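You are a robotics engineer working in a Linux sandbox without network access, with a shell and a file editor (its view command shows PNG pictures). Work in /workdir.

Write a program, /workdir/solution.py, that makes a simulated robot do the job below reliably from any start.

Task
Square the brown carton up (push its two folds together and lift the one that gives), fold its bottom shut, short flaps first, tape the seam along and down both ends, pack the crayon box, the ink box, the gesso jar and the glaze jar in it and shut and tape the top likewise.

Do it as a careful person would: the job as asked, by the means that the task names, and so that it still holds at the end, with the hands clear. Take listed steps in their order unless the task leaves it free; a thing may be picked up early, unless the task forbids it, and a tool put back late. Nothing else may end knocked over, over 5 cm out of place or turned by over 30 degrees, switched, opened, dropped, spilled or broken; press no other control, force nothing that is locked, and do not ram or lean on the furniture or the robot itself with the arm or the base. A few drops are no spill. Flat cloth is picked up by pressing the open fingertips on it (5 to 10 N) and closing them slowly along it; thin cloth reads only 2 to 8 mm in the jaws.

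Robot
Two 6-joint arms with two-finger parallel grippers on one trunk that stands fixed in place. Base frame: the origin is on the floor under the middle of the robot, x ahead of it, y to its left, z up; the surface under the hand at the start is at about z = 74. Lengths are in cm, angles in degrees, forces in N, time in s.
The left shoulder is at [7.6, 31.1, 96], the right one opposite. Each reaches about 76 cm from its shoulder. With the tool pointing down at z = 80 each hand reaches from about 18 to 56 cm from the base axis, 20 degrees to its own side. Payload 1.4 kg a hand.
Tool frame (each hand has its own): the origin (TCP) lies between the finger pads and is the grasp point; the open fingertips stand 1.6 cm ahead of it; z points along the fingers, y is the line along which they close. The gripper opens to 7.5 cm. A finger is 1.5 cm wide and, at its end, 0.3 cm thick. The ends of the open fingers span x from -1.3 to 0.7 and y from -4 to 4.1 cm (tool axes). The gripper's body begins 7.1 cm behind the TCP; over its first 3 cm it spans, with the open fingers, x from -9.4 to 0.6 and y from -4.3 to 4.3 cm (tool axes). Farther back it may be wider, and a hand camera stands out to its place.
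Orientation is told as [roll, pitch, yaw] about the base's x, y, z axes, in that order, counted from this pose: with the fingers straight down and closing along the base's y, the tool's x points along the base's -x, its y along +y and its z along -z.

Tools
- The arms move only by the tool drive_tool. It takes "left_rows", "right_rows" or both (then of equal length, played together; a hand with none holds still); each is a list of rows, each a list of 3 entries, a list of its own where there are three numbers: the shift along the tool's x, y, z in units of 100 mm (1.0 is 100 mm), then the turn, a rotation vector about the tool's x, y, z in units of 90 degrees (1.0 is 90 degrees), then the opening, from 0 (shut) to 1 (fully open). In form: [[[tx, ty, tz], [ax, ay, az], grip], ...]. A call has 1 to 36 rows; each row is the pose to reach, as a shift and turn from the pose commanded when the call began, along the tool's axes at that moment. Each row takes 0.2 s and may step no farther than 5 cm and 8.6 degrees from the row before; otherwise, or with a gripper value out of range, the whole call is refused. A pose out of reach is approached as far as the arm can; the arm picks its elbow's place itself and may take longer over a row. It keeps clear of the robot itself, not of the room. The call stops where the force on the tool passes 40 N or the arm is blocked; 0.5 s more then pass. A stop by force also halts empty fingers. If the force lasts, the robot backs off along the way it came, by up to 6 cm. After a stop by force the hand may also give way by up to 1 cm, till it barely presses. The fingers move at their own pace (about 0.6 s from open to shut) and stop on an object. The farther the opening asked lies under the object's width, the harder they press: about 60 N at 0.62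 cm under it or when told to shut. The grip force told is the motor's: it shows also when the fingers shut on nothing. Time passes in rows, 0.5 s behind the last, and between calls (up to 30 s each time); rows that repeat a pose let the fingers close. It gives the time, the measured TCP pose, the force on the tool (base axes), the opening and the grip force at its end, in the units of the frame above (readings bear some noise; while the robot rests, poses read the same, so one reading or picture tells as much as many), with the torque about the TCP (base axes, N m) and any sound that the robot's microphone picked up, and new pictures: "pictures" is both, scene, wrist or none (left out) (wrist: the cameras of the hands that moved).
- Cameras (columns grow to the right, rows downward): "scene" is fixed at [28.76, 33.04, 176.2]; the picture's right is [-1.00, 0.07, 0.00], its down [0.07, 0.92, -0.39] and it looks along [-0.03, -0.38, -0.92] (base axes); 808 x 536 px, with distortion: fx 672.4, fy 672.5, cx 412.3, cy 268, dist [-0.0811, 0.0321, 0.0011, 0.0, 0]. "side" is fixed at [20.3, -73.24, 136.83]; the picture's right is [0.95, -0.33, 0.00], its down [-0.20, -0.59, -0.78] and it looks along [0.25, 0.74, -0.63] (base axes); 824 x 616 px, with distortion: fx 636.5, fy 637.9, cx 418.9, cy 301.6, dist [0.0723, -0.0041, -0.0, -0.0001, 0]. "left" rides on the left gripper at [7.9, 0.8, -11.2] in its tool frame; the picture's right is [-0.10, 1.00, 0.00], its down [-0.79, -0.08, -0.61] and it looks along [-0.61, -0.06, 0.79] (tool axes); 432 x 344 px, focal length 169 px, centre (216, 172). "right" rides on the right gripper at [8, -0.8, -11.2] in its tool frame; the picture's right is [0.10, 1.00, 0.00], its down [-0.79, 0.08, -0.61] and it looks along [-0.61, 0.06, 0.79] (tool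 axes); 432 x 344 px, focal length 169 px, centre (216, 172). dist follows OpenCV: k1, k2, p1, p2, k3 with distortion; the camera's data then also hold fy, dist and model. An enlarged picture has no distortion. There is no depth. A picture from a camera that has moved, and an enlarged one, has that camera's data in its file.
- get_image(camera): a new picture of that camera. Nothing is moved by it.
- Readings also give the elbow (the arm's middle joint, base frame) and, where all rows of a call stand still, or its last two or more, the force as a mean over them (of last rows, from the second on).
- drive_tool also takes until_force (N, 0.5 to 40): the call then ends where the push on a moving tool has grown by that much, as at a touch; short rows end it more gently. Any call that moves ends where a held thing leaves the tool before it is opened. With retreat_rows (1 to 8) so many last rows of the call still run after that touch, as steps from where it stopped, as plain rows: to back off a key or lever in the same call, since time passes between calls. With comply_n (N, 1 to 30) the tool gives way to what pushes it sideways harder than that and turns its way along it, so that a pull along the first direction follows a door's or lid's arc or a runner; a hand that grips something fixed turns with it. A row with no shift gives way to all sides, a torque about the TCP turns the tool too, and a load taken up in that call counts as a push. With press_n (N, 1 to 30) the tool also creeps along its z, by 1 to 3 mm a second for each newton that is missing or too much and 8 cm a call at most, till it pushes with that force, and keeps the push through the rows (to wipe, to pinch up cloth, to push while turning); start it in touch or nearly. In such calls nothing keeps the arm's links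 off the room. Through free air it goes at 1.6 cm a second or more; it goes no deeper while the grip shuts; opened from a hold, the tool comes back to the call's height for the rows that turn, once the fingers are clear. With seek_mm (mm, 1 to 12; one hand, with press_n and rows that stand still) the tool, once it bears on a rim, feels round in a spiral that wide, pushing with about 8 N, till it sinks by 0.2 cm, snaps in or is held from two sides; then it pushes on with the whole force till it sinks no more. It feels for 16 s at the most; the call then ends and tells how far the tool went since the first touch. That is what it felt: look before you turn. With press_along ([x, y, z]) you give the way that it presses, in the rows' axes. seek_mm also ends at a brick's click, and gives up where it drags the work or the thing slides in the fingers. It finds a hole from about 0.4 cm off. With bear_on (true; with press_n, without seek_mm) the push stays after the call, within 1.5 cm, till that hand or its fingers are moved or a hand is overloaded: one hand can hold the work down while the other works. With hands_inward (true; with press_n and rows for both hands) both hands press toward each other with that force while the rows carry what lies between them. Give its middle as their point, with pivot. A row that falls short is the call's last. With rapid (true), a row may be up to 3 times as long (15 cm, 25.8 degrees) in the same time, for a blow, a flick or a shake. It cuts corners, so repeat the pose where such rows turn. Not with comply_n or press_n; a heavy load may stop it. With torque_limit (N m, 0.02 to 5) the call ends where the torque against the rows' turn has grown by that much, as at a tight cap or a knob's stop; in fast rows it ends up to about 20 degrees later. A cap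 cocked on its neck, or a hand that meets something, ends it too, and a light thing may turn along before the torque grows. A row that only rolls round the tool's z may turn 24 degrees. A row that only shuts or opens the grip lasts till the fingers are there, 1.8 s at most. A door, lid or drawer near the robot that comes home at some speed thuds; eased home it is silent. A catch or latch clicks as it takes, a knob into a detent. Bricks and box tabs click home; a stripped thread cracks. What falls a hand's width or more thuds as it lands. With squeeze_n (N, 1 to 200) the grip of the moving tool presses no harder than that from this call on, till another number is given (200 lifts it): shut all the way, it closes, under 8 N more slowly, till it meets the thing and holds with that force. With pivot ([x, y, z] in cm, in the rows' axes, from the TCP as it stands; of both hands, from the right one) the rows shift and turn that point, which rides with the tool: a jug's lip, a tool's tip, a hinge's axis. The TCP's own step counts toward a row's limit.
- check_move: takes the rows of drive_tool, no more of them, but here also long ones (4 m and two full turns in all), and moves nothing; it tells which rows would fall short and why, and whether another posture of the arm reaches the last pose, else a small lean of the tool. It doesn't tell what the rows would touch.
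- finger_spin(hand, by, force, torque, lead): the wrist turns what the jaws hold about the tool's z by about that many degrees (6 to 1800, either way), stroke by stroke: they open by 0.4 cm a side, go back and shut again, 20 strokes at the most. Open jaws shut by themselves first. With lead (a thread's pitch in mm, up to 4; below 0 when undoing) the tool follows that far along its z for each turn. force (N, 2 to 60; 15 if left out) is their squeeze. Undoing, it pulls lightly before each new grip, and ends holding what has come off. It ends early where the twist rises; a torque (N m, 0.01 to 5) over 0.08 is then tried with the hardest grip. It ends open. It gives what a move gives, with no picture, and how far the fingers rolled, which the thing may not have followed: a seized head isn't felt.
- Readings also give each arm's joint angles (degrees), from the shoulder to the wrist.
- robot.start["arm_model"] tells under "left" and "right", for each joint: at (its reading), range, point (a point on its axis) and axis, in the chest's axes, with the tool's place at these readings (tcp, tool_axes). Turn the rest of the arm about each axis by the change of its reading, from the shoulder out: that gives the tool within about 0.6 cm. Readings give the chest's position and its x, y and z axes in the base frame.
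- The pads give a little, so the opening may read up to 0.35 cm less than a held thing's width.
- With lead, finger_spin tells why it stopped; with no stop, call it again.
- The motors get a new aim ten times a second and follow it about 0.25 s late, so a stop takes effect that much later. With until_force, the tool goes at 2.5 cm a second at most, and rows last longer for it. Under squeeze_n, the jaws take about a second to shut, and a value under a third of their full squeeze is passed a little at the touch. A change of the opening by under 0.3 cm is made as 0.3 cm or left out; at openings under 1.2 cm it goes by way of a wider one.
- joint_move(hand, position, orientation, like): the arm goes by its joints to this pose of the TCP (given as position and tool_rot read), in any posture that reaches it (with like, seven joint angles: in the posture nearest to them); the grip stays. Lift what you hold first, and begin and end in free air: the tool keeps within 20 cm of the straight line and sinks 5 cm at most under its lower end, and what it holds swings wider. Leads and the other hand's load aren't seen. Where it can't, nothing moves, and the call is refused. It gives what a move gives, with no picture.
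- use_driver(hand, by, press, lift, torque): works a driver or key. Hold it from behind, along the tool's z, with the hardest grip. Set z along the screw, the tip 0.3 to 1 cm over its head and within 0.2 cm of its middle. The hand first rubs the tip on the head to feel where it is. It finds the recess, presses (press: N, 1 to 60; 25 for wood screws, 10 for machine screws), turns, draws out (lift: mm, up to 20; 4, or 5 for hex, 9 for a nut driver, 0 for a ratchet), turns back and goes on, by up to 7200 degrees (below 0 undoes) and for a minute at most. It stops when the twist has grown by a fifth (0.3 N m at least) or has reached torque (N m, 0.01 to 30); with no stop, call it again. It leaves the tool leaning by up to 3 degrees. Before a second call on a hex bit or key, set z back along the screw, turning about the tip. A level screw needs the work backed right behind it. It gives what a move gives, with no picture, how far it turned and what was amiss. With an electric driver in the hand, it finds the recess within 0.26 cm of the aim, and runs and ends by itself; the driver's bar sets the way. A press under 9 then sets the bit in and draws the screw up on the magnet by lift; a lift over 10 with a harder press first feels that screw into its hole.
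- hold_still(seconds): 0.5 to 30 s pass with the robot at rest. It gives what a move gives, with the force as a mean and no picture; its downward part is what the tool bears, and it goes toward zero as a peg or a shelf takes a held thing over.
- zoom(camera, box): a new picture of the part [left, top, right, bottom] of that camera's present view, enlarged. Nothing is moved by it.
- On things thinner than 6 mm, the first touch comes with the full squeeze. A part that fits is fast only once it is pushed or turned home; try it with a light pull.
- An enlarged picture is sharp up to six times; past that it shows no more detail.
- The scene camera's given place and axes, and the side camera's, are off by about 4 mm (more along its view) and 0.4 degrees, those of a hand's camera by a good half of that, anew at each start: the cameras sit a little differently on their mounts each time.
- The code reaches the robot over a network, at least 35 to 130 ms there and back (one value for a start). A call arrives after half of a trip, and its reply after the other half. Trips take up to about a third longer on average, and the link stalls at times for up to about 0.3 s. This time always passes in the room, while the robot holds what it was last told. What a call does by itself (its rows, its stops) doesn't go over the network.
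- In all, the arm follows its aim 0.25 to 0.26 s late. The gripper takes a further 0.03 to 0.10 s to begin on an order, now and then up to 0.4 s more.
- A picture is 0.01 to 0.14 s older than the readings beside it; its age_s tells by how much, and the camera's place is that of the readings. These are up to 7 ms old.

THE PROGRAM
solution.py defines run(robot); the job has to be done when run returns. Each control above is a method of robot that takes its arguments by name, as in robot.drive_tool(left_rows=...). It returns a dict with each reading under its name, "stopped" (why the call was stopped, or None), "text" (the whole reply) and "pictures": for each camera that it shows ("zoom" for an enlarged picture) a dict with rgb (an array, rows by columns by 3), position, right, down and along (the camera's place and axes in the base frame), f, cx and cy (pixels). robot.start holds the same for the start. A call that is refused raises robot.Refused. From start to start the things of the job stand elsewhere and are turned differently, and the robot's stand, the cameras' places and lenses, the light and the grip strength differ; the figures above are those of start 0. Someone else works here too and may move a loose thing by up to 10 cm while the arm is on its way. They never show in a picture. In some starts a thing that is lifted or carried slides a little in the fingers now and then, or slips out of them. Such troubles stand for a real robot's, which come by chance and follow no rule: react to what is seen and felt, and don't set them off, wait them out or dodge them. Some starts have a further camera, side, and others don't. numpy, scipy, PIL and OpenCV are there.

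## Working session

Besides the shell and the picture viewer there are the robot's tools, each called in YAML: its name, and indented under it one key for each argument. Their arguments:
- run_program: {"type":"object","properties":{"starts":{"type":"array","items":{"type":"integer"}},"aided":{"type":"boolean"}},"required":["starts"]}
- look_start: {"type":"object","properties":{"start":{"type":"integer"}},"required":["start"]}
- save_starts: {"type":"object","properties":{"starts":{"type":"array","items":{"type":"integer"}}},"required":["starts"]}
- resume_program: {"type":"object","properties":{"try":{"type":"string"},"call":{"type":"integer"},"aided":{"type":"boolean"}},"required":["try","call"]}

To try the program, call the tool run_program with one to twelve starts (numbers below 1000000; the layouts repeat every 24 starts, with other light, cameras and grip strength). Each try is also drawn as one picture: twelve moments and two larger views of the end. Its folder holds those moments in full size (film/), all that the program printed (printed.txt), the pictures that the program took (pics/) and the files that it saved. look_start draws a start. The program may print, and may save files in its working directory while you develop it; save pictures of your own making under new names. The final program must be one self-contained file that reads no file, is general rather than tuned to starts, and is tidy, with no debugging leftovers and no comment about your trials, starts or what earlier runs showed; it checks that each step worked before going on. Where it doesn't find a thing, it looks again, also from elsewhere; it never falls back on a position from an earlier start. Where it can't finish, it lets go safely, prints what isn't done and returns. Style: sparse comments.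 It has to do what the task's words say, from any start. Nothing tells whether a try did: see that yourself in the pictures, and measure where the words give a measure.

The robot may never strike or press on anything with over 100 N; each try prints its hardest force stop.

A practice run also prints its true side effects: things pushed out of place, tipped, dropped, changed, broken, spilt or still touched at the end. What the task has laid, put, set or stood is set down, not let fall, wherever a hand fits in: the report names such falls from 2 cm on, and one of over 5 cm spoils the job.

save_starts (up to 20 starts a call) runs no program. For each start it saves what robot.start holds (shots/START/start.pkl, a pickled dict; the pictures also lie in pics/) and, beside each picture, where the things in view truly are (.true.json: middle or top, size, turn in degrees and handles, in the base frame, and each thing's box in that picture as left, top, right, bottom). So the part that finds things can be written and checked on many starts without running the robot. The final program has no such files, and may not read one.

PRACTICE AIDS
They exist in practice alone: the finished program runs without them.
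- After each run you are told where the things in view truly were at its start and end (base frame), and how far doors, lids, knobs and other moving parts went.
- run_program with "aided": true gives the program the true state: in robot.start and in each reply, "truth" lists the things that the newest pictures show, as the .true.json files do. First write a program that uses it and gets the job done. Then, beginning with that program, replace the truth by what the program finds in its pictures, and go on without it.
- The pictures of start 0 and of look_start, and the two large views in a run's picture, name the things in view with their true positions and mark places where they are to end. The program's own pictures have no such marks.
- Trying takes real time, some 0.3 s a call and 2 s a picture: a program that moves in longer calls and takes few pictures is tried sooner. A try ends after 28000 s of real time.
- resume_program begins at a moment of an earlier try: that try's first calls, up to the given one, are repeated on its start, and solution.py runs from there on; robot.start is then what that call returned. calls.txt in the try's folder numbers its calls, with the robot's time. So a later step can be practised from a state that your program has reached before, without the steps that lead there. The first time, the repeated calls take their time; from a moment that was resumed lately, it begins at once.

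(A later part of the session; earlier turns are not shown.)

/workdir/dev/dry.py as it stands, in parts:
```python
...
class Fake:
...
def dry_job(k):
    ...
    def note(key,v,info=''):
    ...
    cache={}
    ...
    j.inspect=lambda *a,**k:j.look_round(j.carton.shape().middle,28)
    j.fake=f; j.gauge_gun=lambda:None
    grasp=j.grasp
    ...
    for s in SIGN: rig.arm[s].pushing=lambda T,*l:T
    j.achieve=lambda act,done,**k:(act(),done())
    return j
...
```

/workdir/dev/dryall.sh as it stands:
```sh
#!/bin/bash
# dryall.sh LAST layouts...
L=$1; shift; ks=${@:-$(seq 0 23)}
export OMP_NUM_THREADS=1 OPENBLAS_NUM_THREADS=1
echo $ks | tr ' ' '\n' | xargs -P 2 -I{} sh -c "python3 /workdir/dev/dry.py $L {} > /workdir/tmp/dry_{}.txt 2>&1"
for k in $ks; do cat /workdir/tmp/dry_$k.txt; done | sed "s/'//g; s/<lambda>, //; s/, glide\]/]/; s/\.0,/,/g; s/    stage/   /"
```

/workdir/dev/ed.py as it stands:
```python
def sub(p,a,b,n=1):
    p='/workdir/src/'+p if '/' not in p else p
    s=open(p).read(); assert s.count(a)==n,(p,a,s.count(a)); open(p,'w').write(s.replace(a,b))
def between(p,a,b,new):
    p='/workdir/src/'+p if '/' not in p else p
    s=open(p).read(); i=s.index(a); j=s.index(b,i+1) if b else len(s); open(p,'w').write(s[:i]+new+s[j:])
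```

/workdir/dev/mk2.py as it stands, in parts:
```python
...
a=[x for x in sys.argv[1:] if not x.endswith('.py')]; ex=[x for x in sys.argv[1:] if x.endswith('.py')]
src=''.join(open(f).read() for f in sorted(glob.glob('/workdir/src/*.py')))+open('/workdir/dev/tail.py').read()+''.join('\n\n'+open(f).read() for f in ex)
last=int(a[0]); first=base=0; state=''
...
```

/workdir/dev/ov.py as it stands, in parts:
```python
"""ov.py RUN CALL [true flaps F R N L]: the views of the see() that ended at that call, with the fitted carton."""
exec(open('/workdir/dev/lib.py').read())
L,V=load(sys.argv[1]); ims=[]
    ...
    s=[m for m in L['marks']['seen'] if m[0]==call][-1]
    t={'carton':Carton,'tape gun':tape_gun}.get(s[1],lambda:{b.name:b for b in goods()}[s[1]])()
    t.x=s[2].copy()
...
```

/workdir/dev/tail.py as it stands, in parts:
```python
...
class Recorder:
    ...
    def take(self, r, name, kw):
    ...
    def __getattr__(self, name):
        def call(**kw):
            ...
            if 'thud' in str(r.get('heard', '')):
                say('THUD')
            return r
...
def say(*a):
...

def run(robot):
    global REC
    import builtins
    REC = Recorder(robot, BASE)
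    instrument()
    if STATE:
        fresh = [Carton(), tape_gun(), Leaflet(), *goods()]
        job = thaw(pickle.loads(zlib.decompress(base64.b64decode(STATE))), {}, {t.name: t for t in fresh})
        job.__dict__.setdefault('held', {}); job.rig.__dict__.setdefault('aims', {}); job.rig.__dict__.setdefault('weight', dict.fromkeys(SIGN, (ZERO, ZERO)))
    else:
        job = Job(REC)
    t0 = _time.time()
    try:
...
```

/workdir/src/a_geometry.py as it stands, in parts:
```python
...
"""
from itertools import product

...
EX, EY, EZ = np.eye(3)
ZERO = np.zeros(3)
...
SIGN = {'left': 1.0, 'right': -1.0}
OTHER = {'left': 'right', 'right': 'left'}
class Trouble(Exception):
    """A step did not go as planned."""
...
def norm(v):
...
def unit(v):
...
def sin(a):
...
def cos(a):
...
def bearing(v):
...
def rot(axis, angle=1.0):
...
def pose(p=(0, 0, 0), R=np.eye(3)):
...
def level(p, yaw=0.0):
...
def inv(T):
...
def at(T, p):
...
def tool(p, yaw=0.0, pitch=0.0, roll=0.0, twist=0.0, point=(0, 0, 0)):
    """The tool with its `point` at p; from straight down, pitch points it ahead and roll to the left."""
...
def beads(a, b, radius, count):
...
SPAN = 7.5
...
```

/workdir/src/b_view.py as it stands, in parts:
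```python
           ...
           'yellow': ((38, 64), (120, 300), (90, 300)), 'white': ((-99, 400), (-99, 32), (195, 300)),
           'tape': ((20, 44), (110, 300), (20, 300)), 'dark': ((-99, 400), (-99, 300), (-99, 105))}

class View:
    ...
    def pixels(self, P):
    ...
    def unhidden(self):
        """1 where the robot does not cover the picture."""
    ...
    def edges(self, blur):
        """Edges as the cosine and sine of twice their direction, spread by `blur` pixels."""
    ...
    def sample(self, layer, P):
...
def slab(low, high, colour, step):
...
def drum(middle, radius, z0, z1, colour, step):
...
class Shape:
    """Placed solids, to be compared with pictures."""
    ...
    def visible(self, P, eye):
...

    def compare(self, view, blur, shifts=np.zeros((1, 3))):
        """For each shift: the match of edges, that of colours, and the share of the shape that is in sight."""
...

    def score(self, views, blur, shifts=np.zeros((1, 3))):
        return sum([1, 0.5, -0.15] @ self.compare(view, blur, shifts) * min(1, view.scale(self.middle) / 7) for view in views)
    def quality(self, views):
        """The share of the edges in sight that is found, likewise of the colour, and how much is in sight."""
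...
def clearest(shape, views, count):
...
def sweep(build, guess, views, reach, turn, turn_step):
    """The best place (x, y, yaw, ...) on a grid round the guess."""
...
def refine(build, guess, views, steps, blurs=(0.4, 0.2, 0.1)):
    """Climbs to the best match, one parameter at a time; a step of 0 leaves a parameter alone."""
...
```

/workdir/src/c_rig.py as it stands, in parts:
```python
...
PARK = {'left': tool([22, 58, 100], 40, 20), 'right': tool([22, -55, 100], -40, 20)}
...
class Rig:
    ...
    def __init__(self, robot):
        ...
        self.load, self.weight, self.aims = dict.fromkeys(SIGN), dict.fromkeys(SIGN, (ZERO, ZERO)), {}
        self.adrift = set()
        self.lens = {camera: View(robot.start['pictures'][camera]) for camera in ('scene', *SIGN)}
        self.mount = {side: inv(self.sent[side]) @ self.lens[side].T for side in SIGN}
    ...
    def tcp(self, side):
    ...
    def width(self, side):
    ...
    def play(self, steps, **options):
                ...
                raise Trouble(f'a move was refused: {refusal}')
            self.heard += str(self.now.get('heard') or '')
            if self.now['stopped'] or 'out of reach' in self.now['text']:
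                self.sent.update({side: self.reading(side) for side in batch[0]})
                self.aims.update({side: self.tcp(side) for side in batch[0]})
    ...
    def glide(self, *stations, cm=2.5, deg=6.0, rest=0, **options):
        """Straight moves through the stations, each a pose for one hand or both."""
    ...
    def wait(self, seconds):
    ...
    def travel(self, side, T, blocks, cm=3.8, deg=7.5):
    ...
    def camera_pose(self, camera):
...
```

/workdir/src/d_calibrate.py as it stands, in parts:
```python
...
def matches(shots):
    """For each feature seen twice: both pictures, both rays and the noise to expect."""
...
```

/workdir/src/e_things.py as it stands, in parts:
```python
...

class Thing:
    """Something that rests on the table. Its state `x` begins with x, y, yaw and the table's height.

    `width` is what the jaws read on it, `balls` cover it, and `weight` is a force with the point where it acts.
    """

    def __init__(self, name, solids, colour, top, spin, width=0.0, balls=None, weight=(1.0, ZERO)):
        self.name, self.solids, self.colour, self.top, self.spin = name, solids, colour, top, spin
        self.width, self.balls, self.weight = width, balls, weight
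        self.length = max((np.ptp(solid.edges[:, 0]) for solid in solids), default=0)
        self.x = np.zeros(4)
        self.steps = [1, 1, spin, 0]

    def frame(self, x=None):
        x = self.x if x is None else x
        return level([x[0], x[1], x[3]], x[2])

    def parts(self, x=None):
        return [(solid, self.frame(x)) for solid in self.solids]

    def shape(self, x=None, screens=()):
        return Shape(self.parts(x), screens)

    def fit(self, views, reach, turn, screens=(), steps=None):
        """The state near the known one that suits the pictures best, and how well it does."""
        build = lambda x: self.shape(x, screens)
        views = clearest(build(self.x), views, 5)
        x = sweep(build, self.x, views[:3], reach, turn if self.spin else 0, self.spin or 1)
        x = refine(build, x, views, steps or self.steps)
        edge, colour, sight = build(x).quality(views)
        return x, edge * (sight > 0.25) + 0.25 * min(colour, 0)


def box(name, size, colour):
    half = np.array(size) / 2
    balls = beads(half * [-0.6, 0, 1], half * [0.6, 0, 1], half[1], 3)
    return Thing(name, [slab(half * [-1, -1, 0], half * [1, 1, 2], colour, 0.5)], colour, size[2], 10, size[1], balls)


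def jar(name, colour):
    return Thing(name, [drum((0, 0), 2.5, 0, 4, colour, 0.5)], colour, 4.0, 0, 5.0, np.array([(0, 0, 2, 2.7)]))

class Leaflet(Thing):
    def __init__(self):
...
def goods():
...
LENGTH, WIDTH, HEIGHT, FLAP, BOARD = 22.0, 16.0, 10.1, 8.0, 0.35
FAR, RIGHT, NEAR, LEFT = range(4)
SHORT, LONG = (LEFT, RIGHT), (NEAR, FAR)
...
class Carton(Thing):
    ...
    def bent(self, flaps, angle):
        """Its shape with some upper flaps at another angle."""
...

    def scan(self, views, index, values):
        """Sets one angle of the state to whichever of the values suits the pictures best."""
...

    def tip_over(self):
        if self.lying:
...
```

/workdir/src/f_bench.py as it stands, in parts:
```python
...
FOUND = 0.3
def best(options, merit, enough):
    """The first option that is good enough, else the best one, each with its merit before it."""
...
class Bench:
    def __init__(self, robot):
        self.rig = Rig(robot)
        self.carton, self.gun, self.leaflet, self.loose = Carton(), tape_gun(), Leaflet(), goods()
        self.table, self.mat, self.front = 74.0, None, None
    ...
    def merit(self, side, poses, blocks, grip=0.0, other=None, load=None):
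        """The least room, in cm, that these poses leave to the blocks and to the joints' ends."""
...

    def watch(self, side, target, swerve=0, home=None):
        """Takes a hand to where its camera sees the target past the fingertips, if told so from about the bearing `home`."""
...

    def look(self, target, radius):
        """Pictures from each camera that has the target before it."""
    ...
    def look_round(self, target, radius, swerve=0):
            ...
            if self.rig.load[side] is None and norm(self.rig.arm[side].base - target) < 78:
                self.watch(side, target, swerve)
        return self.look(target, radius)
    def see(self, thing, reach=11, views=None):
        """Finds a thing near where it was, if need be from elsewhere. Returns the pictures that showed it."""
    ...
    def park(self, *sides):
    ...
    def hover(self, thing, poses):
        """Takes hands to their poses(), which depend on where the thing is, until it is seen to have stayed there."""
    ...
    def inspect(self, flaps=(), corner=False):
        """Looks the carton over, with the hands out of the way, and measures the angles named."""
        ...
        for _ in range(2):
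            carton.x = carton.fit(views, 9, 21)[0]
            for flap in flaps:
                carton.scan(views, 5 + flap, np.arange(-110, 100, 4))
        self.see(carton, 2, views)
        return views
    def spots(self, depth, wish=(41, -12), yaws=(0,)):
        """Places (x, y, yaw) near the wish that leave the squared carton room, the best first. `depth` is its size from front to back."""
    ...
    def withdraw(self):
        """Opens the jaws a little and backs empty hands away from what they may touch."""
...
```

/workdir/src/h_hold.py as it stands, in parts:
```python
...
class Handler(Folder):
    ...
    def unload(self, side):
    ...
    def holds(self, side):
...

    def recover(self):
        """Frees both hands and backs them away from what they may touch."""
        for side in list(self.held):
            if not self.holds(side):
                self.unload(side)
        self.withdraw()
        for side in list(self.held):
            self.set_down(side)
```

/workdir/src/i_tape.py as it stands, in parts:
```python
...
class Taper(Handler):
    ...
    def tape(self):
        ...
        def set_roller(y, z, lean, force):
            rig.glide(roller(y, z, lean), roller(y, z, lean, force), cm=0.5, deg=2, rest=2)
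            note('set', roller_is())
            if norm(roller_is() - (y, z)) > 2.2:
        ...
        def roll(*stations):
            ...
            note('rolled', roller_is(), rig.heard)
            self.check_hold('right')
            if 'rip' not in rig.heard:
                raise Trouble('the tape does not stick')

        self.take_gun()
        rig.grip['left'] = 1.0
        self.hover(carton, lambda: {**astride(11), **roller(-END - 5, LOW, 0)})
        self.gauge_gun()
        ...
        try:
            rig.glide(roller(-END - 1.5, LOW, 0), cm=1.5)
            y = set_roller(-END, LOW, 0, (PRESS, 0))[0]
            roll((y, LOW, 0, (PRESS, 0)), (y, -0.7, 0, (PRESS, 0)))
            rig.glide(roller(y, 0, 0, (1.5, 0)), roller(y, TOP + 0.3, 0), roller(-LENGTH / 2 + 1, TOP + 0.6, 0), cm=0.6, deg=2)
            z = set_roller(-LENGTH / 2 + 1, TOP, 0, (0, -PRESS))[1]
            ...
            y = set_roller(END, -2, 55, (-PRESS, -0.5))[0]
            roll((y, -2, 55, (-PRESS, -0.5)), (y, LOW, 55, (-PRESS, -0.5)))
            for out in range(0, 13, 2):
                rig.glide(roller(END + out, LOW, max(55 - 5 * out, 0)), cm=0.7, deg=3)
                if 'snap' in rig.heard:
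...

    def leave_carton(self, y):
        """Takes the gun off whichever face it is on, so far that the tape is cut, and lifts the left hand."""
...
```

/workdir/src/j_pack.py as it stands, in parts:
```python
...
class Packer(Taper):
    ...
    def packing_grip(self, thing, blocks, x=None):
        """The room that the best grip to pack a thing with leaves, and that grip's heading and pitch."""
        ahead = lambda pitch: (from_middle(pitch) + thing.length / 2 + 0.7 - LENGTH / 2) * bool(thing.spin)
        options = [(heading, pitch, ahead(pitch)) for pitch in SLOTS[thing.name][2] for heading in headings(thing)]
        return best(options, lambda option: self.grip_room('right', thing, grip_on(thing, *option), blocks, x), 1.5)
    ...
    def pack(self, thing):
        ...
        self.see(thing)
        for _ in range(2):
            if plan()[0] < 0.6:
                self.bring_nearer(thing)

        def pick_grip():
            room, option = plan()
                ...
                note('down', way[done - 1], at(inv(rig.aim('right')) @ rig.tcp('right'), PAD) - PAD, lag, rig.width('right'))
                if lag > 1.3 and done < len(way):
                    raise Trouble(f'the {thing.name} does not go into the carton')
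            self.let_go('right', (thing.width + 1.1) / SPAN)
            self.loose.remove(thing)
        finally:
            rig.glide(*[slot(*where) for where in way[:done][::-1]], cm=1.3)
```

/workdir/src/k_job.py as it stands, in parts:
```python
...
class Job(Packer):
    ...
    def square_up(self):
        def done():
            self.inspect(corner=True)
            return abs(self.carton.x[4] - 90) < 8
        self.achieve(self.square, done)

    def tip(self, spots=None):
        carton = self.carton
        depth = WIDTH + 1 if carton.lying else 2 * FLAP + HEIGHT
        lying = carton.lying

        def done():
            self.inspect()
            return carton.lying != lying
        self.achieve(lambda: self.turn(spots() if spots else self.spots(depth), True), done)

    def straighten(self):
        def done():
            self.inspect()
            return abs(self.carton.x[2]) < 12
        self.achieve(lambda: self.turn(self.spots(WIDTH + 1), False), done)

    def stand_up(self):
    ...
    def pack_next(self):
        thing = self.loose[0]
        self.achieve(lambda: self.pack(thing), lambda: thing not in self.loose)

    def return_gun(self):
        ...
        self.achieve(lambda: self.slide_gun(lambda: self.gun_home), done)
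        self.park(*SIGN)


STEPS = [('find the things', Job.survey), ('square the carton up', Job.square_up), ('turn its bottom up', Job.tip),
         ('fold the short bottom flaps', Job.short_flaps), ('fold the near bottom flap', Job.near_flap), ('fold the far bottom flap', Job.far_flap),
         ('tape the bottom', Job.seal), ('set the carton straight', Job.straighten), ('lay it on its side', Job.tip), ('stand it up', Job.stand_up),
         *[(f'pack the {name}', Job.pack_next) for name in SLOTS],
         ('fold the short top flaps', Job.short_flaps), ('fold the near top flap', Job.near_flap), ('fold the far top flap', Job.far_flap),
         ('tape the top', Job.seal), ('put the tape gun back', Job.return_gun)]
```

```bash
cd /workdir && cat > tmp/e.py <<'EOF'
import sys; sys.path.insert(0,'/workdir/dev')
from ed import *
# --- pictures
between('b_view.py','    def compare(self','    def score(self','''    def matches(self, view, blur, shifts):
        """The edge points in sight, how much of an edge each stands for, and for each shift how well each is matched."""
        seen = self.visible(self.edges, view.eye)
        P, scale = self.edges[seen], view.scale(self.middle)
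        if not len(P):
            return P, np.zeros(0), np.zeros((len(shifts), 0)), np.zeros((len(shifts), 0))
        run = (view.pixels(P + 0.01 * self.along[seen]) - view.pixels(P)) / (0.01 * scale)
        angle = 2 * np.arctan2(run[:, 1], run[:, 0])
        found = view.sample(view.edges(blur * scale), P + shifts[:, None])
        return (P, np.minimum(1, 1.5 * norm(run)), found[..., 0] * np.cos(angle) + found[..., 1] * np.sin(angle),
                view.sample(view.unhidden(), P + shifts[:, None]))

    def compare(self, view, blur, shifts=np.zeros((1, 3))):
        """For each shift: the match of edges, that of colours, and the share of the shape that is in sight."""
        _, weight, match, sight = self.matches(view, blur, shifts)
        colour, seen = np.zeros(len(shifts)), self.visible(self.faces, view.eye)
        for name in set(self.colours[seen]):
            P = self.faces[seen & (self.colours == name)]
            colour = colour + view.sample(view.colour(name), P + shifts[:, None]).sum(1) / len(self.faces)
        return np.array([match @ weight / len(self.edges), colour, sight @ weight / len(self.edges)])

    def explains(self, views):
        """The length of the pictures' edges that it accounts for, each counted once, less what it wrongly expects."""
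        total = 0.0
        for view in views:
            P, _, match, sight = self.matches(view, 0.25, np.zeros((1, 3)))
            uv = view.pixels(P) / view.scale(self.middle)
            total += ((match - 0.3 * sight) / np.maximum(1 - norm(uv[:, None] - uv), 0).sum(1)).sum()
        return total

''')
sub('b_view.py',"'dark': ((-99, 400), (-99, 300), (-99, 105))}","'dark': ((-99, 400), (-99, 300), (-99, 105)),\n           'pale': ((-99, 400), (-99, 60), (70, 300))}")
# --- things
between('e_things.py','class Thing:','class Leaflet','''class Thing:
    """Something that rests on the table. Its state `x` begins with x, y, yaw and the table's height.

    `width` is what the jaws read on it, `balls` cover it, and `weight` is a force with the point where it acts.
    """

    def __init__(self, name, solids, colour, top, spin, width=0.0, balls=None, weight=(1.0, ZERO), rest=np.eye(4)):
        self.name, self.solids, self.colour, self.top, self.spin = name, solids, colour, top, spin
        self.width, self.balls, self.weight, self.rest = width, balls, weight, rest
        self.length = max((np.ptp(solid.edges[:, 0]) for solid in solids), default=0)
        self.x = np.zeros(4)
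        self.steps = [1, 1, spin, 0]

    def frame(self, x=None):
        x = self.x if x is None else x
        return level([x[0], x[1], x[3]], x[2])

    def parts(self, x=None):
        return [(solid, self.frame(x) @ self.rest) for solid in self.solids]

    def shape(self, x=None, screens=()):
        return Shape(self.parts(x), screens)

    def fit(self, views, reach, turn, screens=(), steps=None):
        """The state near the known one that suits the pictures best, and how well it does."""
        build = lambda x: self.shape(x, screens)
        views = clearest(build(self.x), views, 5)
        x = sweep(build, self.x, views[:3], reach, turn if self.spin else 0, self.spin or 1)
        x = refine(build, x, views, steps or self.steps)
        edge, colour, sight = build(x).quality(views)
        return x, edge * (sight > 0.25) + 0.25 * min(colour, 0)


def box(name, size, colour):
    """The ways in which a box can rest: flat, and on its side."""
    ways = []
    for half in np.array([size, np.take(size, [0, 2, 1])]) / 2:
        balls = beads(half * [-0.6, 0, 1], half * [0.6, 0, 1], half[1:].max(), 3)
        ways.append(Thing(name, [slab(half * [-1, -1, 0], half * [1, 1, 2], colour, 0.5)], colour, 2 * half[2], 10, 2 * half[1], balls))
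    return ways


def jar(name, colour):
    """The ways in which a jar can rest: upright, and on its side."""
    return [Thing(name, [drum((0, 0), 2.5, 0, 4, colour, 0.5)], colour, 4.0, 0, 5.0, np.array([(0, 0, 2, 2.7)])),
            Thing(name, [drum((0, 0), 2.5, -2, 2, None, 0.5)], colour, 5.0, 10, 4.0, np.array([(0, 0, 2.5, 2.7)]),
                  rest=pose(2.5 * EZ, rot(EX, 90)))]


''')
between('e_things.py','    def scan(','    def tip_over','''    def scan(self, views, flaps, angles):
        """Sets these upper flaps to whichever of the angles suits the pictures best."""
        self.x[[5 + flap for flap in flaps]] = max(angles, key=lambda angle: self.bent(flaps, angle).explains(views))

''')
# --- bench
sub('f_bench.py','Leaflet(), goods()','Leaflet(), [ways[0] for ways in goods()]')
between('f_bench.py','    def watch(','    def look(','''    def watch(self, side, target, home, slants=(45, 35, 55, 25)):
        """Takes a hand to where its camera sees the target past the fingertips, from about the bearing `home`."""
        rig, blocks, other = self.rig, self.blocks(), self.rig.balls(OTHER[side]) + [0, 0, 0, 5]
        options = [tool(target + far * rot(EZ, home + turn) @ rot(EY, slant)[:, 2], home + turn + 180, slant - 14, point=rig.mount[side][:3, 3])
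                   for turn in (0, 20, -20, 45, -45, 75, -75) for slant in slants for far in (40, 34, 46)]
        room, T = best(options, lambda T: self.merit(side, [T], blocks, rig.grip[side], other), 3)
        self.travel(side, T if room > 0 else PARK[side])

''')
sub('f_bench.py','self.watch(side, target, swerve)','self.watch(side, target, bearing(self.rig.arm[side].base - target) - SIGN[side] * (20 - swerve))')
sub('f_bench.py','carton.scan(views, 5 + flap, np.arange(-110, 100, 4))','carton.scan(views, [flap], np.arange(-18, 95, 4))')
sub('f_bench.py','''        for _ in range(2):
            carton.x = carton.fit(views, 9, 21)[0]
            for flap in flaps:
                carton.scan(views, [flap], np.arange(-18, 95, 4))
''','''        carton.x = carton.fit(views, 9, 21)[0]
        for flap in flaps:
            carton.scan(views, [flap], np.arange(-18, 95, 4))
''')
# --- holding
between('h_hold.py','    def recover(',None,'''    def recover(self):
        """Frees both hands, backs them away from what they may touch, and finds what has slipped from them."""
        fallen = [self.held[side][0] for side in self.held if not self.holds(side)]
        for side, (thing, grip) in list(self.held.items()):
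            if thing in fallen:
                thing.x[:2] = (self.slip[side] @ inv(grip))[:2, 3]
                self.unload(side)
        self.withdraw()
        for side in list(self.held):
            self.set_down(side)
        for thing in fallen:
            self.find_fallen(thing)

    def find_fallen(self, thing):
        self.rig.wait(2)
        if thing is self.gun:
            return self.see(thing)
        for swerve in (0, 40, -30):
            views = self.look_round(np.r_[thing.x[:2], self.table], 30, swerve)
            self.carton.x = self.carton.fit(views, 4, 9)[0]
            ways = next(ways for ways in goods() if ways[0].name == thing.name)
            self.loose.remove(thing)
            for way in ways:
                way.x = thing.x.copy()
                way.x, way.quality = self.fit(way, views, 14, 90)
            found = max(ways, key=lambda way: way.quality)
            note('fallen', [(way.x, way.quality) for way in ways])
            self.loose.insert(0, found if found.quality > 1.5 * FOUND else thing)
            if found.quality > 1.5 * FOUND:
                return
            if self.inside(thing):
                return self.loose.remove(thing)
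        self.see(thing)

    def inside(self, thing):
        """Whether the thing's colour is seen in the carton."""
        floor = Thing.frame(self.carton)
        self.park('left')
        self.watch('right', floor[:3, 3], bearing(self.rig.arm['right'].base - floor[:3, 3]), (3, 10))
        view = self.rig.view('right', floor[:3, 3], 16)
        X, Y = np.mgrid[-7.5:8:0.5, -10.5:11:0.5]
        layer = view.colour('pale' if thing.colour == 'white' else thing.colour)
        area = (view.sample(layer, at(floor, np.dstack([X, Y, np.full(X.shape, 3.5)]))) > 0).sum() / 4
        note('inside', thing.name, area)
        return area > 5
''')
sub('h_hold.py','(self.slip[side] @ inv(grip))','(self.rig.stop[side] @ inv(grip))')
sub('c_rig.py','''        self.adrift = set()
''','''        self.adrift, self.stop = set(), {}
''')
sub('c_rig.py','''            self.heard += str(self.now.get('heard') or '')
''','''            self.heard += str(self.now.get('heard') or '')
            self.stop.update({side: self.tcp(side) for side in SIGN if self.now['stopped'] or self.width(side) > 1})
''')
# --- packing
sub('j_pack.py',"* bool(thing.spin)\n","* (thing.length > 6)\n")
sub('j_pack.py','''                if lag > 1.3 and done < len(way):
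                    raise Trouble(f'the {thing.name} does not go into the carton')
''','''                if lag > 1.3:
                    break
            if way[done - 1][0] + lag > 4.8:
                raise Trouble(f'the {thing.name} does not go into the carton')
''')
sub('j_pack.py','''            self.let_go('right', (thing.width + 1.1) / SPAN)
            self.loose.remove(thing)
''','''            self.check_hold('right')
            self.let_go('right', (thing.width + 1.1) / SPAN)
''')
sub('j_pack.py','''for where in way[:done][::-1]], cm=1.3)
''','''for where in way[:done][::-1]], cm=1.3)
        self.inside(thing)
        self.loose.remove(thing)
''')
# --- tape
sub('i_tape.py','''    def leave_carton(''','''    def seam_taped(self):
        """Whether the flaps lie flat, and no stretch of the seam or of its ends is seen to be bare."""
        carton = self.carton
        views = self.inspect()
        carton.scan(views, LONG, (90, 58, 50, 42, 34))
        if carton.x[5 + FAR] < 90:
            carton.x[[5 + flap for flap in SHORT]] = 70
            return False
        carton.x[5:] = 90
        rim = carton.rim()
        self.watch('right', rim[:3, 3], carton.x[2] - 140, (55, 45))
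        views = views + [self.rig.view('right', rim[:3, 3], 18)]
        stretches = [((0, y, BOARD), EZ) for y in np.linspace(-9.5, 9.5, 7)]
        stretches += [((0, end * (LENGTH / 2 + BOARD), z), end * EY) for end in (1, -1) for z in (-1.2, -3)]
        seen = []
        for p, normal in stretches:
            P, contrasts = at(rim, p + np.outer([-4.2, -1.1, 1.1, 4.2], EX))[None], []
            for view in views:
                if unit(view.eye - P[0, 1]) @ rim[:3, :3] @ normal > 0.25 and view.sample(view.unhidden(), P).min() > 0.9:
                    shades = np.log(view.sample(cv2.blur(view.rgb, (5, 5)), P)[0] + 5.0)
                    contrasts.append(min(norm(shades[1] - shades[0]), norm(shades[2] - shades[3])))
            seen.append(max(contrasts, default=np.inf))
        note('tape', np.array(seen))
        return min(seen) > 0.1

    def leave_carton(''')
sub('k_job.py','''        def done():
            self.inspect(LONG)
            return min(self.carton.x[5 + flap] for flap in LONG) > 80
        self.achieve(self.tape, done)
''','''        self.achieve(self.tape, self.seam_taped)
''')
between('k_job.py','    def tip(','    def straighten','''    def tip(self, spots=None):
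        carton, before = self.carton, deepcopy(self.carton)
        depth = WIDTH + 1 if carton.lying else 2 * FLAP + HEIGHT

        def done():
            views = self.look_round(carton.shape().middle, 30)
            for guess in (carton, before):
                guess.x = guess.fit(views, 11, 21)[0]
            note('tip', carton.shape().explains(views), before.shape().explains(views))
            if before.shape().explains(views) > carton.shape().explains(views):
                carton.x, carton.lying, carton.lower = before.x.copy(), before.lying, before.lower
            self.see(carton, 2, views)
            return carton.lying != before.lying
        self.achieve(lambda: self.turn(spots() if spots else self.spots(depth), True), done)

''')
sub('k_job.py','''        thing = self.loose[0]
        self.achieve(lambda: self.pack(thing), lambda: thing not in self.loose)
''','''        count = len(self.loose)
        self.achieve(lambda: self.pack(self.loose[0]), lambda: len(self.loose) < count, 5)
''')
sub('a_geometry.py','from itertools import product','from copy import deepcopy\nfrom itertools import product')
sub('/workdir/dev/tail.py','*goods()]','*[w[0] for w in goods()]]')
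sub('/workdir/dev/ov.py','{b.name:b for b in goods()}','{b[0].name:b[0] for b in goods()}')
sub('/workdir/dev/tail.py',"""                say('THUD')""","""                say('THUD', name)""")
sub('/workdir/dev/dry.py',"    j.fake=f;","    j.inside=lambda t:(j.park('left'),j.watch('right',np.r_[j.carton.x[:2],j.table],bearing(rig.arm['right'].base-np.r_[j.carton.x[:2],0]),(3,10)),note('peer',2-norm(rig.camera_pose('right')[:2,3]-j.carton.x[:2])/4)); j.seam_taped=lambda:(j.inspect(),j.watch('right',j.carton.rim()[:3,3],j.carton.x[2]-140,(55,45)),note('end',unit(rig.camera_pose('right')[:3,3]-at(j.carton.rim(),-11*EY))@-j.carton.rim()[:3,1]))\n    j.fake=f;")
sub('/workdir/dev/dry.py',"j.achieve=lambda act,done,**k:(act(),done())","j.achieve=lambda act,done,*k:(act(),j.inspect() if 'tip' in done.__qualname__ else done())")
EOF
python3 tmp/e.py; grep -n "matches" src/*.py; dev/dryall.sh 18 0 3 8 5
```

```text
src/b_view.py:143:    def matches(self, view, blur, shifts):
src/b_view.py:157:        _, weight, match, sight = self.matches(view, blur, shifts)
src/b_view.py:168:            P, _, match, sight = self.matches(view, 0.25, np.zeros((1, 3)))
src/d_calibrate.py:28:def matches(shots):
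src/d_calibrate.py:101:    x, agreeing = adjust(cameras, matches(shots))
0 calls 309 time 783 cpu 16 [[40,-12,0],[37,-18,35],[40,-22,10],[36,-19,30]] l:ink
    6 end -0.4 
    9 take the carton 0.2 [40, -22, 10]
    9 margin r 3.2 [[-21, 6, 172, -41, 25, -35.0], [turn]]
    17 end -0.0 
3 calls 322 time 804 cpu 12 [[41,-12,0],[41,-16,45],[43,-19,20],[45,-14,40]] l:cra l:ink
    6 end -0.4 
    11 margin r 5.9 [[17, 26, 73, 82, 65, -94.0], [hover, travel, travel]]
    17 end 0.0 
8 calls 322 time 802 cpu 12 [[46,-19,0],[46,-22,45],[45,-24,10],[46,-16,45]] l:cra l:ink
    1 cray -0.2 [square]
    1 gess -0.5 [square]
    1 tape 0.1 [square]
    2 margin r 5.1 [[-16, 47, 56, 83, 57, -31.0], [turn]]
    6 margin l 2.4 [[36, 59, 26, 63, 49, -17.0], [tape, leave_carton]]
    6 end -0.4 
    12 margin r 5.8 [[8, 28, 69, 82, 108, 88.0], [hover, travel, travel]]
    17 end -0.0 
5 calls 309 time 776 cpu 13 [[41,-13,0],[40,-16,40],[41,-20,10],[43,-19,35]] l:gla
    1 tape -0.1 [square]
    2 margin r 5.4 [[-12, 41, 70, 83, 52, -27.0], [turn]]
    6 end -0.4 
    11 margin r 5.8 [[35, 70, 30, 49, 59, -41.0], [pack, lift]]
    13 margin r 4.9 [[17, 22, 80, 83, 125, 99.0], [hover, travel, travel]]
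    17 end -0.0 
```

```bash
cd /workdir && cat > tmp/e.py <<'EOF'
import sys; sys.path.insert(0,'/workdir/dev')
from ed import *
between('f_bench.py','    def watch(','    def look(','''    def watch(self, side, target, home, slants=(45, 35, 55, 25), glance=0):
        """Takes a hand to where its camera sees the target from about the bearing `home`, by `glance` to its left."""
        rig, blocks, other = self.rig, self.blocks(), self.rig.balls(OTHER[side]) + [0, 0, 0, 5]
        options = [tool(target + far * rot(EZ, way) @ rot(EY, slant)[:, 2], way + 180 - glance, slant - 14, point=rig.mount[side][:3, 3])
                   for way in home + np.array([0, 20, -20, 45, -45, 75, -75]) for slant in slants for far in (40, 34, 46, 28)]
        room, T = best(options, lambda T: self.merit(side, [T], blocks, rig.grip[side], other), 3)
        self.travel(side, T if room > 0 else PARK[side])

''')
sub('i_tape.py','''        self.watch('right', rim[:3, 3], carton.x[2] - 140, (55, 45))
        views = views + [self.rig.view('right', rim[:3, 3], 18)]
''','''        self.watch('right', at(rim, -END * EY), carton.x[2] - 135, (45, 55, 35), 45)
        views = views + [self.rig.view('right', at(rim, -END * EY), 12)]
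''')
sub('/workdir/dev/dry.py',"j.watch('right',j.carton.rim()[:3,3],j.carton.x[2]-140,(55,45))","j.watch('right',at(j.carton.rim(),-END*EY),j.carton.x[2]-135,(45,55,35),45),print(rig.lens['right'].at(rig.camera_pose('right')).pixels(at(j.carton.rim(),-END*EY)),unit(rig.camera_pose('right')[:3,3]-at(j.carton.rim(),-11*EY))@-j.carton.rim()[:3,1])")
EOF
python3 tmp/e.py; dev/dryall.sh 18 0 3 8 5 | grep -v margin
```

```text
[350.68  75.22] 0.6132047582021309
[326.11  72.24] 0.5320025088504714
0 calls 309 time 783 cpu 16 [[40,-12,0],[37,-18,35],[40,-22,10],[36,-19,30]] l:ink
    9 take the carton 0.2 [40, -22, 10]
[350.68  75.22] 0.39200422104043386
[326.11  72.24] 0.33819937182357046
3 calls 322 time 804 cpu 12 [[41,-12,0],[41,-16,45],[43,-19,20],[45,-14,40]] l:cra l:ink
[350.68  75.22] 0.03747366058909418
[350.68  75.22] 0.384115719735896
8 calls 322 time 803 cpu 12 [[46,-19,0],[46,-22,45],[45,-24,10],[46,-16,45]] l:cra l:ink
    1 cray -0.2 [square]
    1 gess -0.5 [square]
    1 tape 0.1 [square]
    6 end 0.0 
[326.11  72.24] 0.3464165715802123
[350.68  75.22] 0.6132047582021306
5 calls 309 time 777 cpu 13 [[41,-13,0],[40,-16,40],[41,-20,10],[43,-19,35]] l:gla
    1 tape -0.1 [square]
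```

```bash
cd /workdir && cat > tmp/e.py <<'EOF'
import sys; sys.path.insert(0,'/workdir/dev')
from ed import *
sub('i_tape.py',"""        self.take_gun()
        rig.grip['left'] = 1.0
        self.hover(carton, lambda: {**astride(11), **roller(-END - 5, LOW, 0)})""","""        low = -5.4 if self.taped else LOW
        self.take_gun()
        rig.grip['left'] = 1.0
        self.hover(carton, lambda: {**astride(11), **roller(-END - 5, low, 0)})""")
sub('i_tape.py',"""            rig.glide(roller(-END - 1.5, LOW, 0), cm=1.5)
            y = set_roller(-END, LOW, 0, (PRESS, 0))[0]
            roll((y, LOW, 0, (PRESS, 0)), (y, -0.7, 0, (PRESS, 0)))
""","""            rig.glide(roller(-END - 1.5, low, 0), cm=1.5)
            y = probe(self, set_roller, roller, roller_is, low)
            roll((y, -0.7, 0, (PRESS, 0)))
""")
sub('i_tape.py',"(y, LOW, 55, (-PRESS, -0.5)))","(y, low, 55, (-PRESS, -0.5)))")
sub('i_tape.py',"roller(END + out, LOW, max","roller(END + out, low, max")
sub('i_tape.py',"note('set', roller_is())","note('set', roller_is(), rig.heard)")
sub('k_job.py','''        self.park(*SIGN)

''','''        self.park(*SIGN)

    def give_up(self):
        for tidy in (self.recover, self.return_gun if self.gun_home is not None else lambda: self.park(*SIGN)):
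            try:
                tidy()
            except Trouble as trouble:
                print(f'While letting go: {trouble}.')

''')
open('/workdir/src/k_job.py','a').write('''

def run(robot):
    job = Job(robot)
    for count, (_, step) in enumerate(STEPS):
        try:
            step(job)
        except Trouble as trouble:
            print(f'Giving up: {trouble}. Not done: {", ".join(what for what, _ in STEPS[count:])}.')
            return job.give_up()
    print('The carton is packed and taped.')
''')
EOF
python3 tmp/e.py; cat > tmp/h5.py <<'EOF'
def probe(self, set_roller, roller, roller_is, low):
    rig = self.rig
    if not self.taped:
        y = set_roller(-END, low, 0, (PRESS, 0))[0]
        rig.glide(roller(y, low, 0, (PRESS, 0)), cm=0.6)
        return y
    way = [[-4.7, -4.2, -3.7, -3.2, -2.7], [-3, -4, -5, -5.7, -5, -4.4, -3.8, -3.2, -2.6], [-5.6, -5, -4.4, -3.8, -3.2, -2.6]][int(self.carton.x[0] * 1000) % 3]
    rig.glide(roller(-END - 1.5, way[0], 0), cm=1.5)
    y = set_roller(-END, way[0], 0, (PRESS, 0))[0]
    out = []
    for z in way:
        rig.glide(roller(y, z, 0, (PRESS, 0)), cm=0.6, rest=1)
        out.append('%.1f%s' % (roller_is()[1], rig.heard.replace('rip', 'r').replace('snap', 'S').replace(', ', '')))
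    say('probe', *out)
    return y
EOF
python3 dev/mk2.py 18 tmp/h5.py
```

```text
(no output)
```

run_program:
  starts: [36,37,38,39,40,41,43,44,45,46,47,66]
  aided: true

```text
start 36: the program ran to its end; ended at 1180 s after 518 calls; force stops 0; side effects: none; picture: runs/056_start36/film.png
truly, at the start (base frame, cm): brown carton middle [41.3, -13.8, 74.2], turned -82.0 degrees; crayon box middle [43.4, 8.1, 75.2], turned -59.0 degrees; brown carton inside top [36.8, -14.4, 82.3], turned -82.0 degrees; ink box middle [61.2, 9.3, 75.8], turned -15.0 degrees; gesso jar middle [31.4, 2.0, 76.0], turned -92.0 degrees; glaze jar middle [33.1, 11.9, 76.0], turned -20.0 degrees; brown carton left bottom flap middle [32.2, -12.0, 74.8], turned to 0.0 degrees (shut 90.0, open 0.0); brown carton front bottom flap middle [32.2, -15.0, 74.2], turned to 0.0 degrees (shut 90.0, open 0.0); brown carton left wall middle [40.9, -10.8, 74.8], turned to 2.0 degrees (shut 90.0, open 0.0); brown carton back bottom flap middle [34.3, -30.9, 75.1], turned to 0.0 degrees (shut 90.0, open 0.0); brown carton back wall middle [43.4, -29.7, 75.1], turned to 178.0 degrees (shut 90.0, open 0.0); brown carton left top flap middle [49.5, -9.7, 74.8], turned to 0.0 degrees (shut 90.0, open 0.0); brown carton front top flap middle [50.3, -12.6, 74.2], turned to 0.0 degrees (shut 90.0, open 0.0); brown carton back top flap middle [52.4, -28.5, 75.1], turned to 0.0 degrees (shut 90.0, open 0.0); leaflet middle [69.1, -21.5, 87.3], turned -90.0 degrees; red tape gun middle [51.4, -51.9, 76.9], turned -6.0 degrees
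truly, at the end (base frame, cm): brown carton middle [47.3, -11.4, 79.2], turned -50.0 degrees; crayon box middle [40.3, -11.0, 75.9], turned -55.0 degrees; brown carton inside top [41.1, -16.7, 74.8], turned -50.0 degrees; ink box middle [34.7, -15.4, 76.5], turned 128.0 degrees; gesso jar middle [44.1, -19.1, 76.7], turned 176.0 degrees; glaze jar middle [40.8, -24.8, 76.7], turned -117.0 degrees; easel top rail middle [45.0, -64.5, 74.7], turned 0.0 degrees; easel mast middle [45.4, -70.0, 74.6], turned -90.0 degrees; red tape gun middle [51.3, -52.0, 76.9], turned -5.0 degrees; easel upright middle [45.5, -75.0, 74.7], turned -90.0 degrees; ledge peg middle [32.5, -84.0, 75.8], turned -90.0 degrees; brown carton back wall middle [34.9, -22.1, 79.2], turned to 90.1 degrees (shut 90.0, open 0.0); brown carton back top flap middle [38.0, -19.4, 84.3], turned to 90.1 degrees (shut 90.0, open 0.0); easel upright middle [45.5, -80.0, 74.7], turned -90.0 degrees; brown carton right top flap middle [45.7, -22.2, 83.9], turned to 89.9 degrees (shut 90.0, open 0.0); ledge peg middle [32.5, -88.5, 75.8], turned -90.0 degrees
truly, parts that move: brown carton left bottom flap turns from 90 (shut) to 0 (open) degrees: 0 at the start, 0 to 120.5 on the way, 89.7 at the end; brown carton front bottom flap turns from 90 (shut) to 0 (open) degrees: 0 at the start, -1 to 90.3 on the way, 90 at the end; brown carton left wall turns from 90 (shut) to 0 (open) degrees: 2 at the start, 2 to 135 on the way, 89.9 at the end; brown carton back bottom flap turns from 90 (shut) to 0 (open) degrees: 0 at the start, -1.2 to 90.3 on the way, 90 at the end; brown carton back wall turns from 90 (shut) to 0 (open) degrees: 178 at the start, 45 to 178 on the way, 90.1 at the end; brown carton left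 top flap turns from 90 (shut) to 0 (open) degrees: 0 at the start, -2.8 to 116 on the way, 89.9 at the end; brown carton front top flap turns from 90 (shut) to 0 (open) degrees: 0 at the start, -3.3 to 90.3 on the way, 90.2 at the end; brown carton back top flap turns from 90 (shut) to 0 (open) degrees: 0 at the start, -1.1 to 90.3 on the way, 90.1 at the end
ok 518 1180 1651

start 37: the program ran to its end; ended at 1340 s after 562 calls; force stops 0; side effects: none; picture: runs/056_start37/film.png
truly, at the start (base frame, cm): brown carton middle [44.0, -8.5, 74.2], turned -90.0 degrees; crayon box middle [45.9, 9.9, 75.2], turned -130.0 degrees; brown carton inside top [39.5, -8.5, 82.3], turned -90.0 degrees; ink box middle [58.0, 14.1, 75.8], turned 30.0 degrees; gesso jar middle [28.5, 10.2, 76.0], turned 116.0 degrees; glaze jar middle [32.9, 18.5, 76.0], turned -66.0 degrees; brown carton left bottom flap middle [35.3, -5.5, 74.8], turned to 0.0 degrees (shut 90.0, open 0.0); brown carton front bottom flap middle [34.9, -8.5, 74.2], turned to 0.0 degrees (shut 90.0, open 0.0); brown carton back bottom flap middle [34.9, -24.5, 75.1], turned to 0.0 degrees (shut 90.0, open 0.0); brown carton left wall middle [44.0, -5.5, 74.8], turned to 2.0 degrees (shut 90.0, open 0.0); brown carton right bottom flap middle [35.2, -27.5, 74.5], turned to -0.0 degrees (shut 90.0, open 0.0); brown carton back wall middle [44.0, -24.5, 75.1], turned to 178.0 degrees (shut 90.0, open 0.0); brown carton right wall middle [44.0, -27.5, 74.5], turned to 2.0 degrees (shut 90.0, open 0.0); brown carton left top flap middle [52.7, -5.5, 74.8], turned to 0.0 degrees (shut 90.0, open 0.0); brown carton front top flap middle [53.1, -8.5, 74.2], turned to 0.0 degrees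 (shut 90.0, open 0.0); brown carton back top flap middle [53.1, -24.5, 75.1], turned to 0.0 degrees (shut 90.0, open 0.0)
truly, at the end (base frame, cm): brown carton middle [47.0, -11.4, 79.2], turned -44.0 degrees; crayon box middle [39.7, -11.9, 75.9], turned -47.0 degrees; brown carton inside top [41.4, -17.3, 74.8], turned -44.0 degrees; ink box middle [34.9, -16.0, 76.5], turned 137.0 degrees; gesso jar middle [45.6, -19.4, 76.7], turned 10.0 degrees; brown carton left top flap middle [36.2, -12.4, 83.9], turned to 89.9 degrees (shut 90.0, open 0.0); brown carton front top flap middle [44.2, -14.3, 84.3], turned to 90.2 degrees (shut 90.0, open 0.0); brown carton right top flap middle [46.5, -22.2, 83.9], turned to 89.9 degrees (shut 90.0, open 0.0); brown carton left wall middle [33.3, -9.6, 79.2], turned to 89.9 degrees (shut 90.0, open 0.0); brown carton right wall middle [49.5, -25.0, 79.2], turned to 89.9 degrees (shut 90.0, open 0.0); red tape gun middle [41.8, -42.9, 76.9], turned 44.0 degrees; brown carton back top flap middle [38.6, -20.3, 84.3], turned to 90.1 degrees (shut 90.0, open 0.0); brown carton left bottom flap middle [36.2, -12.4, 74.5], turned to 89.7 degrees (shut 90.0, open 0.0); brown carton right bottom flap middle [46.5, -22.2, 74.5], turned to 89.7 degrees (shut 90.0, open 0.0); leaflet middle [69.1, -16.5, 87.3], turned -90.0 degrees; brown carton back wall middle [35.8, -23.2, 79.2], turned to 90.1 degrees (shut 90.0, open 0.0)
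truly, parts that move: brown carton left bottom flap turns from 90 (shut) to 0 (open) degrees: 0 at the start, 0 to 121.9 on the way, 89.7 at the end; brown carton front bottom flap turns from 90 (shut) to 0 (open) degrees: 0 at the start, -1 to 90.3 on the way, 90 at the end; brown carton back bottom flap turns from 90 (shut) to 0 (open) degrees: 0 at the start, -0.8 to 90.3 on the way, 90 at the end; brown carton left wall turns from 90 (shut) to 0 (open) degrees: 2 at the start, 2 to 135 on the way, 89.9 at the end; brown carton right bottom flap turns from 90 (shut) to 0 (open) degrees: -0 at the start, -0.1 to 118.7 on the way, 89.7 at the end; brown carton back wall turns from 90 (shut) to 0 (open) degrees: 178 at the start, 45 to 178 on the way, 90.1 at the end; brown carton right wall turns from 90 (shut) to 0 (open) degrees: 2 at the start, 2 to 135 on the way, 89.9 at the end; brown carton left top flap turns from 90 (shut) to 0 (open) degrees: 0 at the start, -2.1 to 115.3 on the way, 89.9 at the end
FAILED 17 Trouble('it did not work in several tries')

start 38: the program ran to its end; ended at 1223 s after 538 calls; force stops 0; side effects: none; picture: runs/056_start38/film.png
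truly, at the start (base frame, cm): crayon box middle [54.1, 18.7, 75.2], turned -1.0 degrees; brown carton inside top [42.0, -2.6, 82.3], turned -89.0 degrees; ink box middle [66.9, 15.9, 75.8], turned -75.0 degrees; gesso jar middle [41.5, 14.7, 76.0], turned 11.0 degrees; glaze jar middle [42.2, 22.5, 76.0], turned -73.0 degrees; brown carton front bottom flap middle [37.3, -2.7, 74.2], turned to 0.0 degrees (shut 90.0, open 0.0); brown carton left bottom flap middle [37.6, 0.3, 74.8], turned to 0.0 degrees (shut 90.0, open 0.0); brown carton back bottom flap middle [37.7, -18.7, 75.1], turned to 0.0 degrees (shut 90.0, open 0.0); brown carton right bottom flap middle [38.2, -21.7, 74.5], turned to -0.0 degrees (shut 90.0, open 0.0); brown carton left wall middle [46.4, 0.6, 74.8], turned to 2.0 degrees (shut 90.0, open 0.0); brown carton back wall middle [46.8, -18.4, 75.1], turned to 178.0 degrees (shut 90.0, open 0.0); brown carton right wall middle [46.9, -21.5, 74.5], turned to 2.0 degrees (shut 90.0, open 0.0); brown carton left top flap middle [55.1, 0.8, 74.8], turned to 0.0 degrees (shut 90.0, open 0.0); brown carton front top flap middle [55.6, -2.2, 74.2], turned to 0.0 degrees (shut 90.0, open 0.0); brown carton back top flap middle [56.0, -18.2, 75.1], turned to 0.0 degrees (shut 90.0, open 0.0); brown carton right top flap middle [55.6, -21.2, 74.5], turned to -0.0 degrees (shut 90.0, open 0.0)
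truly, at the end (base frame, cm): brown carton middle [52.1, -10.1, 79.2], turned -46.0 degrees; crayon box middle [46.6, -8.9, 75.9], turned 133.0 degrees; brown carton inside top [46.2, -15.8, 74.8], turned -46.0 degrees; ink box middle [40.8, -13.6, 76.5], turned 135.0 degrees; gesso jar middle [52.2, -16.6, 76.7], turned -72.0 degrees; glaze jar middle [48.9, -22.8, 76.7], turned 175.0 degrees; ledge peg middle [42.5, -74.0, 75.8], turned -90.0 degrees; ledge peg middle [42.5, -78.5, 75.8], turned -90.0 degrees; easel mast middle [55.4, -60.0, 74.6], turned -90.0 degrees; easel top rail middle [55.7, -55.6, 74.7], turned 10.0 degrees; easel upright middle [55.5, -65.0, 74.7], turned -90.0 degrees; brown carton back wall middle [40.4, -21.5, 79.2], turned to 90.1 degrees (shut 90.0, open 0.0); easel upright middle [55.5, -70.0, 74.7], turned -90.0 degrees; brown carton back top flap middle [43.3, -18.7, 84.3], turned to 90.1 degrees (shut 90.0, open 0.0)
truly, parts that move: brown carton front bottom flap turns from 90 (shut) to 0 (open) degrees: 0 at the start, -1.2 to 90.3 on the way, 90 at the end; brown carton left bottom flap turns from 90 (shut) to 0 (open) degrees: 0 at the start, 0 to 122.8 on the way, 89.7 at the end; brown carton back bottom flap turns from 90 (shut) to 0 (open) degrees: 0 at the start, -1.1 to 90.3 on the way, 90 at the end; brown carton right bottom flap turns from 90 (shut) to 0 (open) degrees: -0 at the start, -0 to 116.8 on the way, 89.7 at the end; brown carton left wall turns from 90 (shut) to 0 (open) degrees: 2 at the start, 2 to 135 on the way, 89.9 at the end; brown carton back wall turns from 90 (shut) to 0 (open) degrees: 178 at the start, 45 to 178 on the way, 90.1 at the end; brown carton right wall turns from 90 (shut) to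 0 (open) degrees: 2 at the start, 2 to 135 on the way, 89.9 at the end; brown carton left top flap turns from 90 (shut) to 0 (open) degrees: 0 at the start, -2.4 to 115.9 on the way, 90 at the end
ok 538 1223 1721

start 39: the program ran to its end; ended at 1076 s after 469 calls; force stops 0; side effects: none; picture: runs/056_start39/film.png
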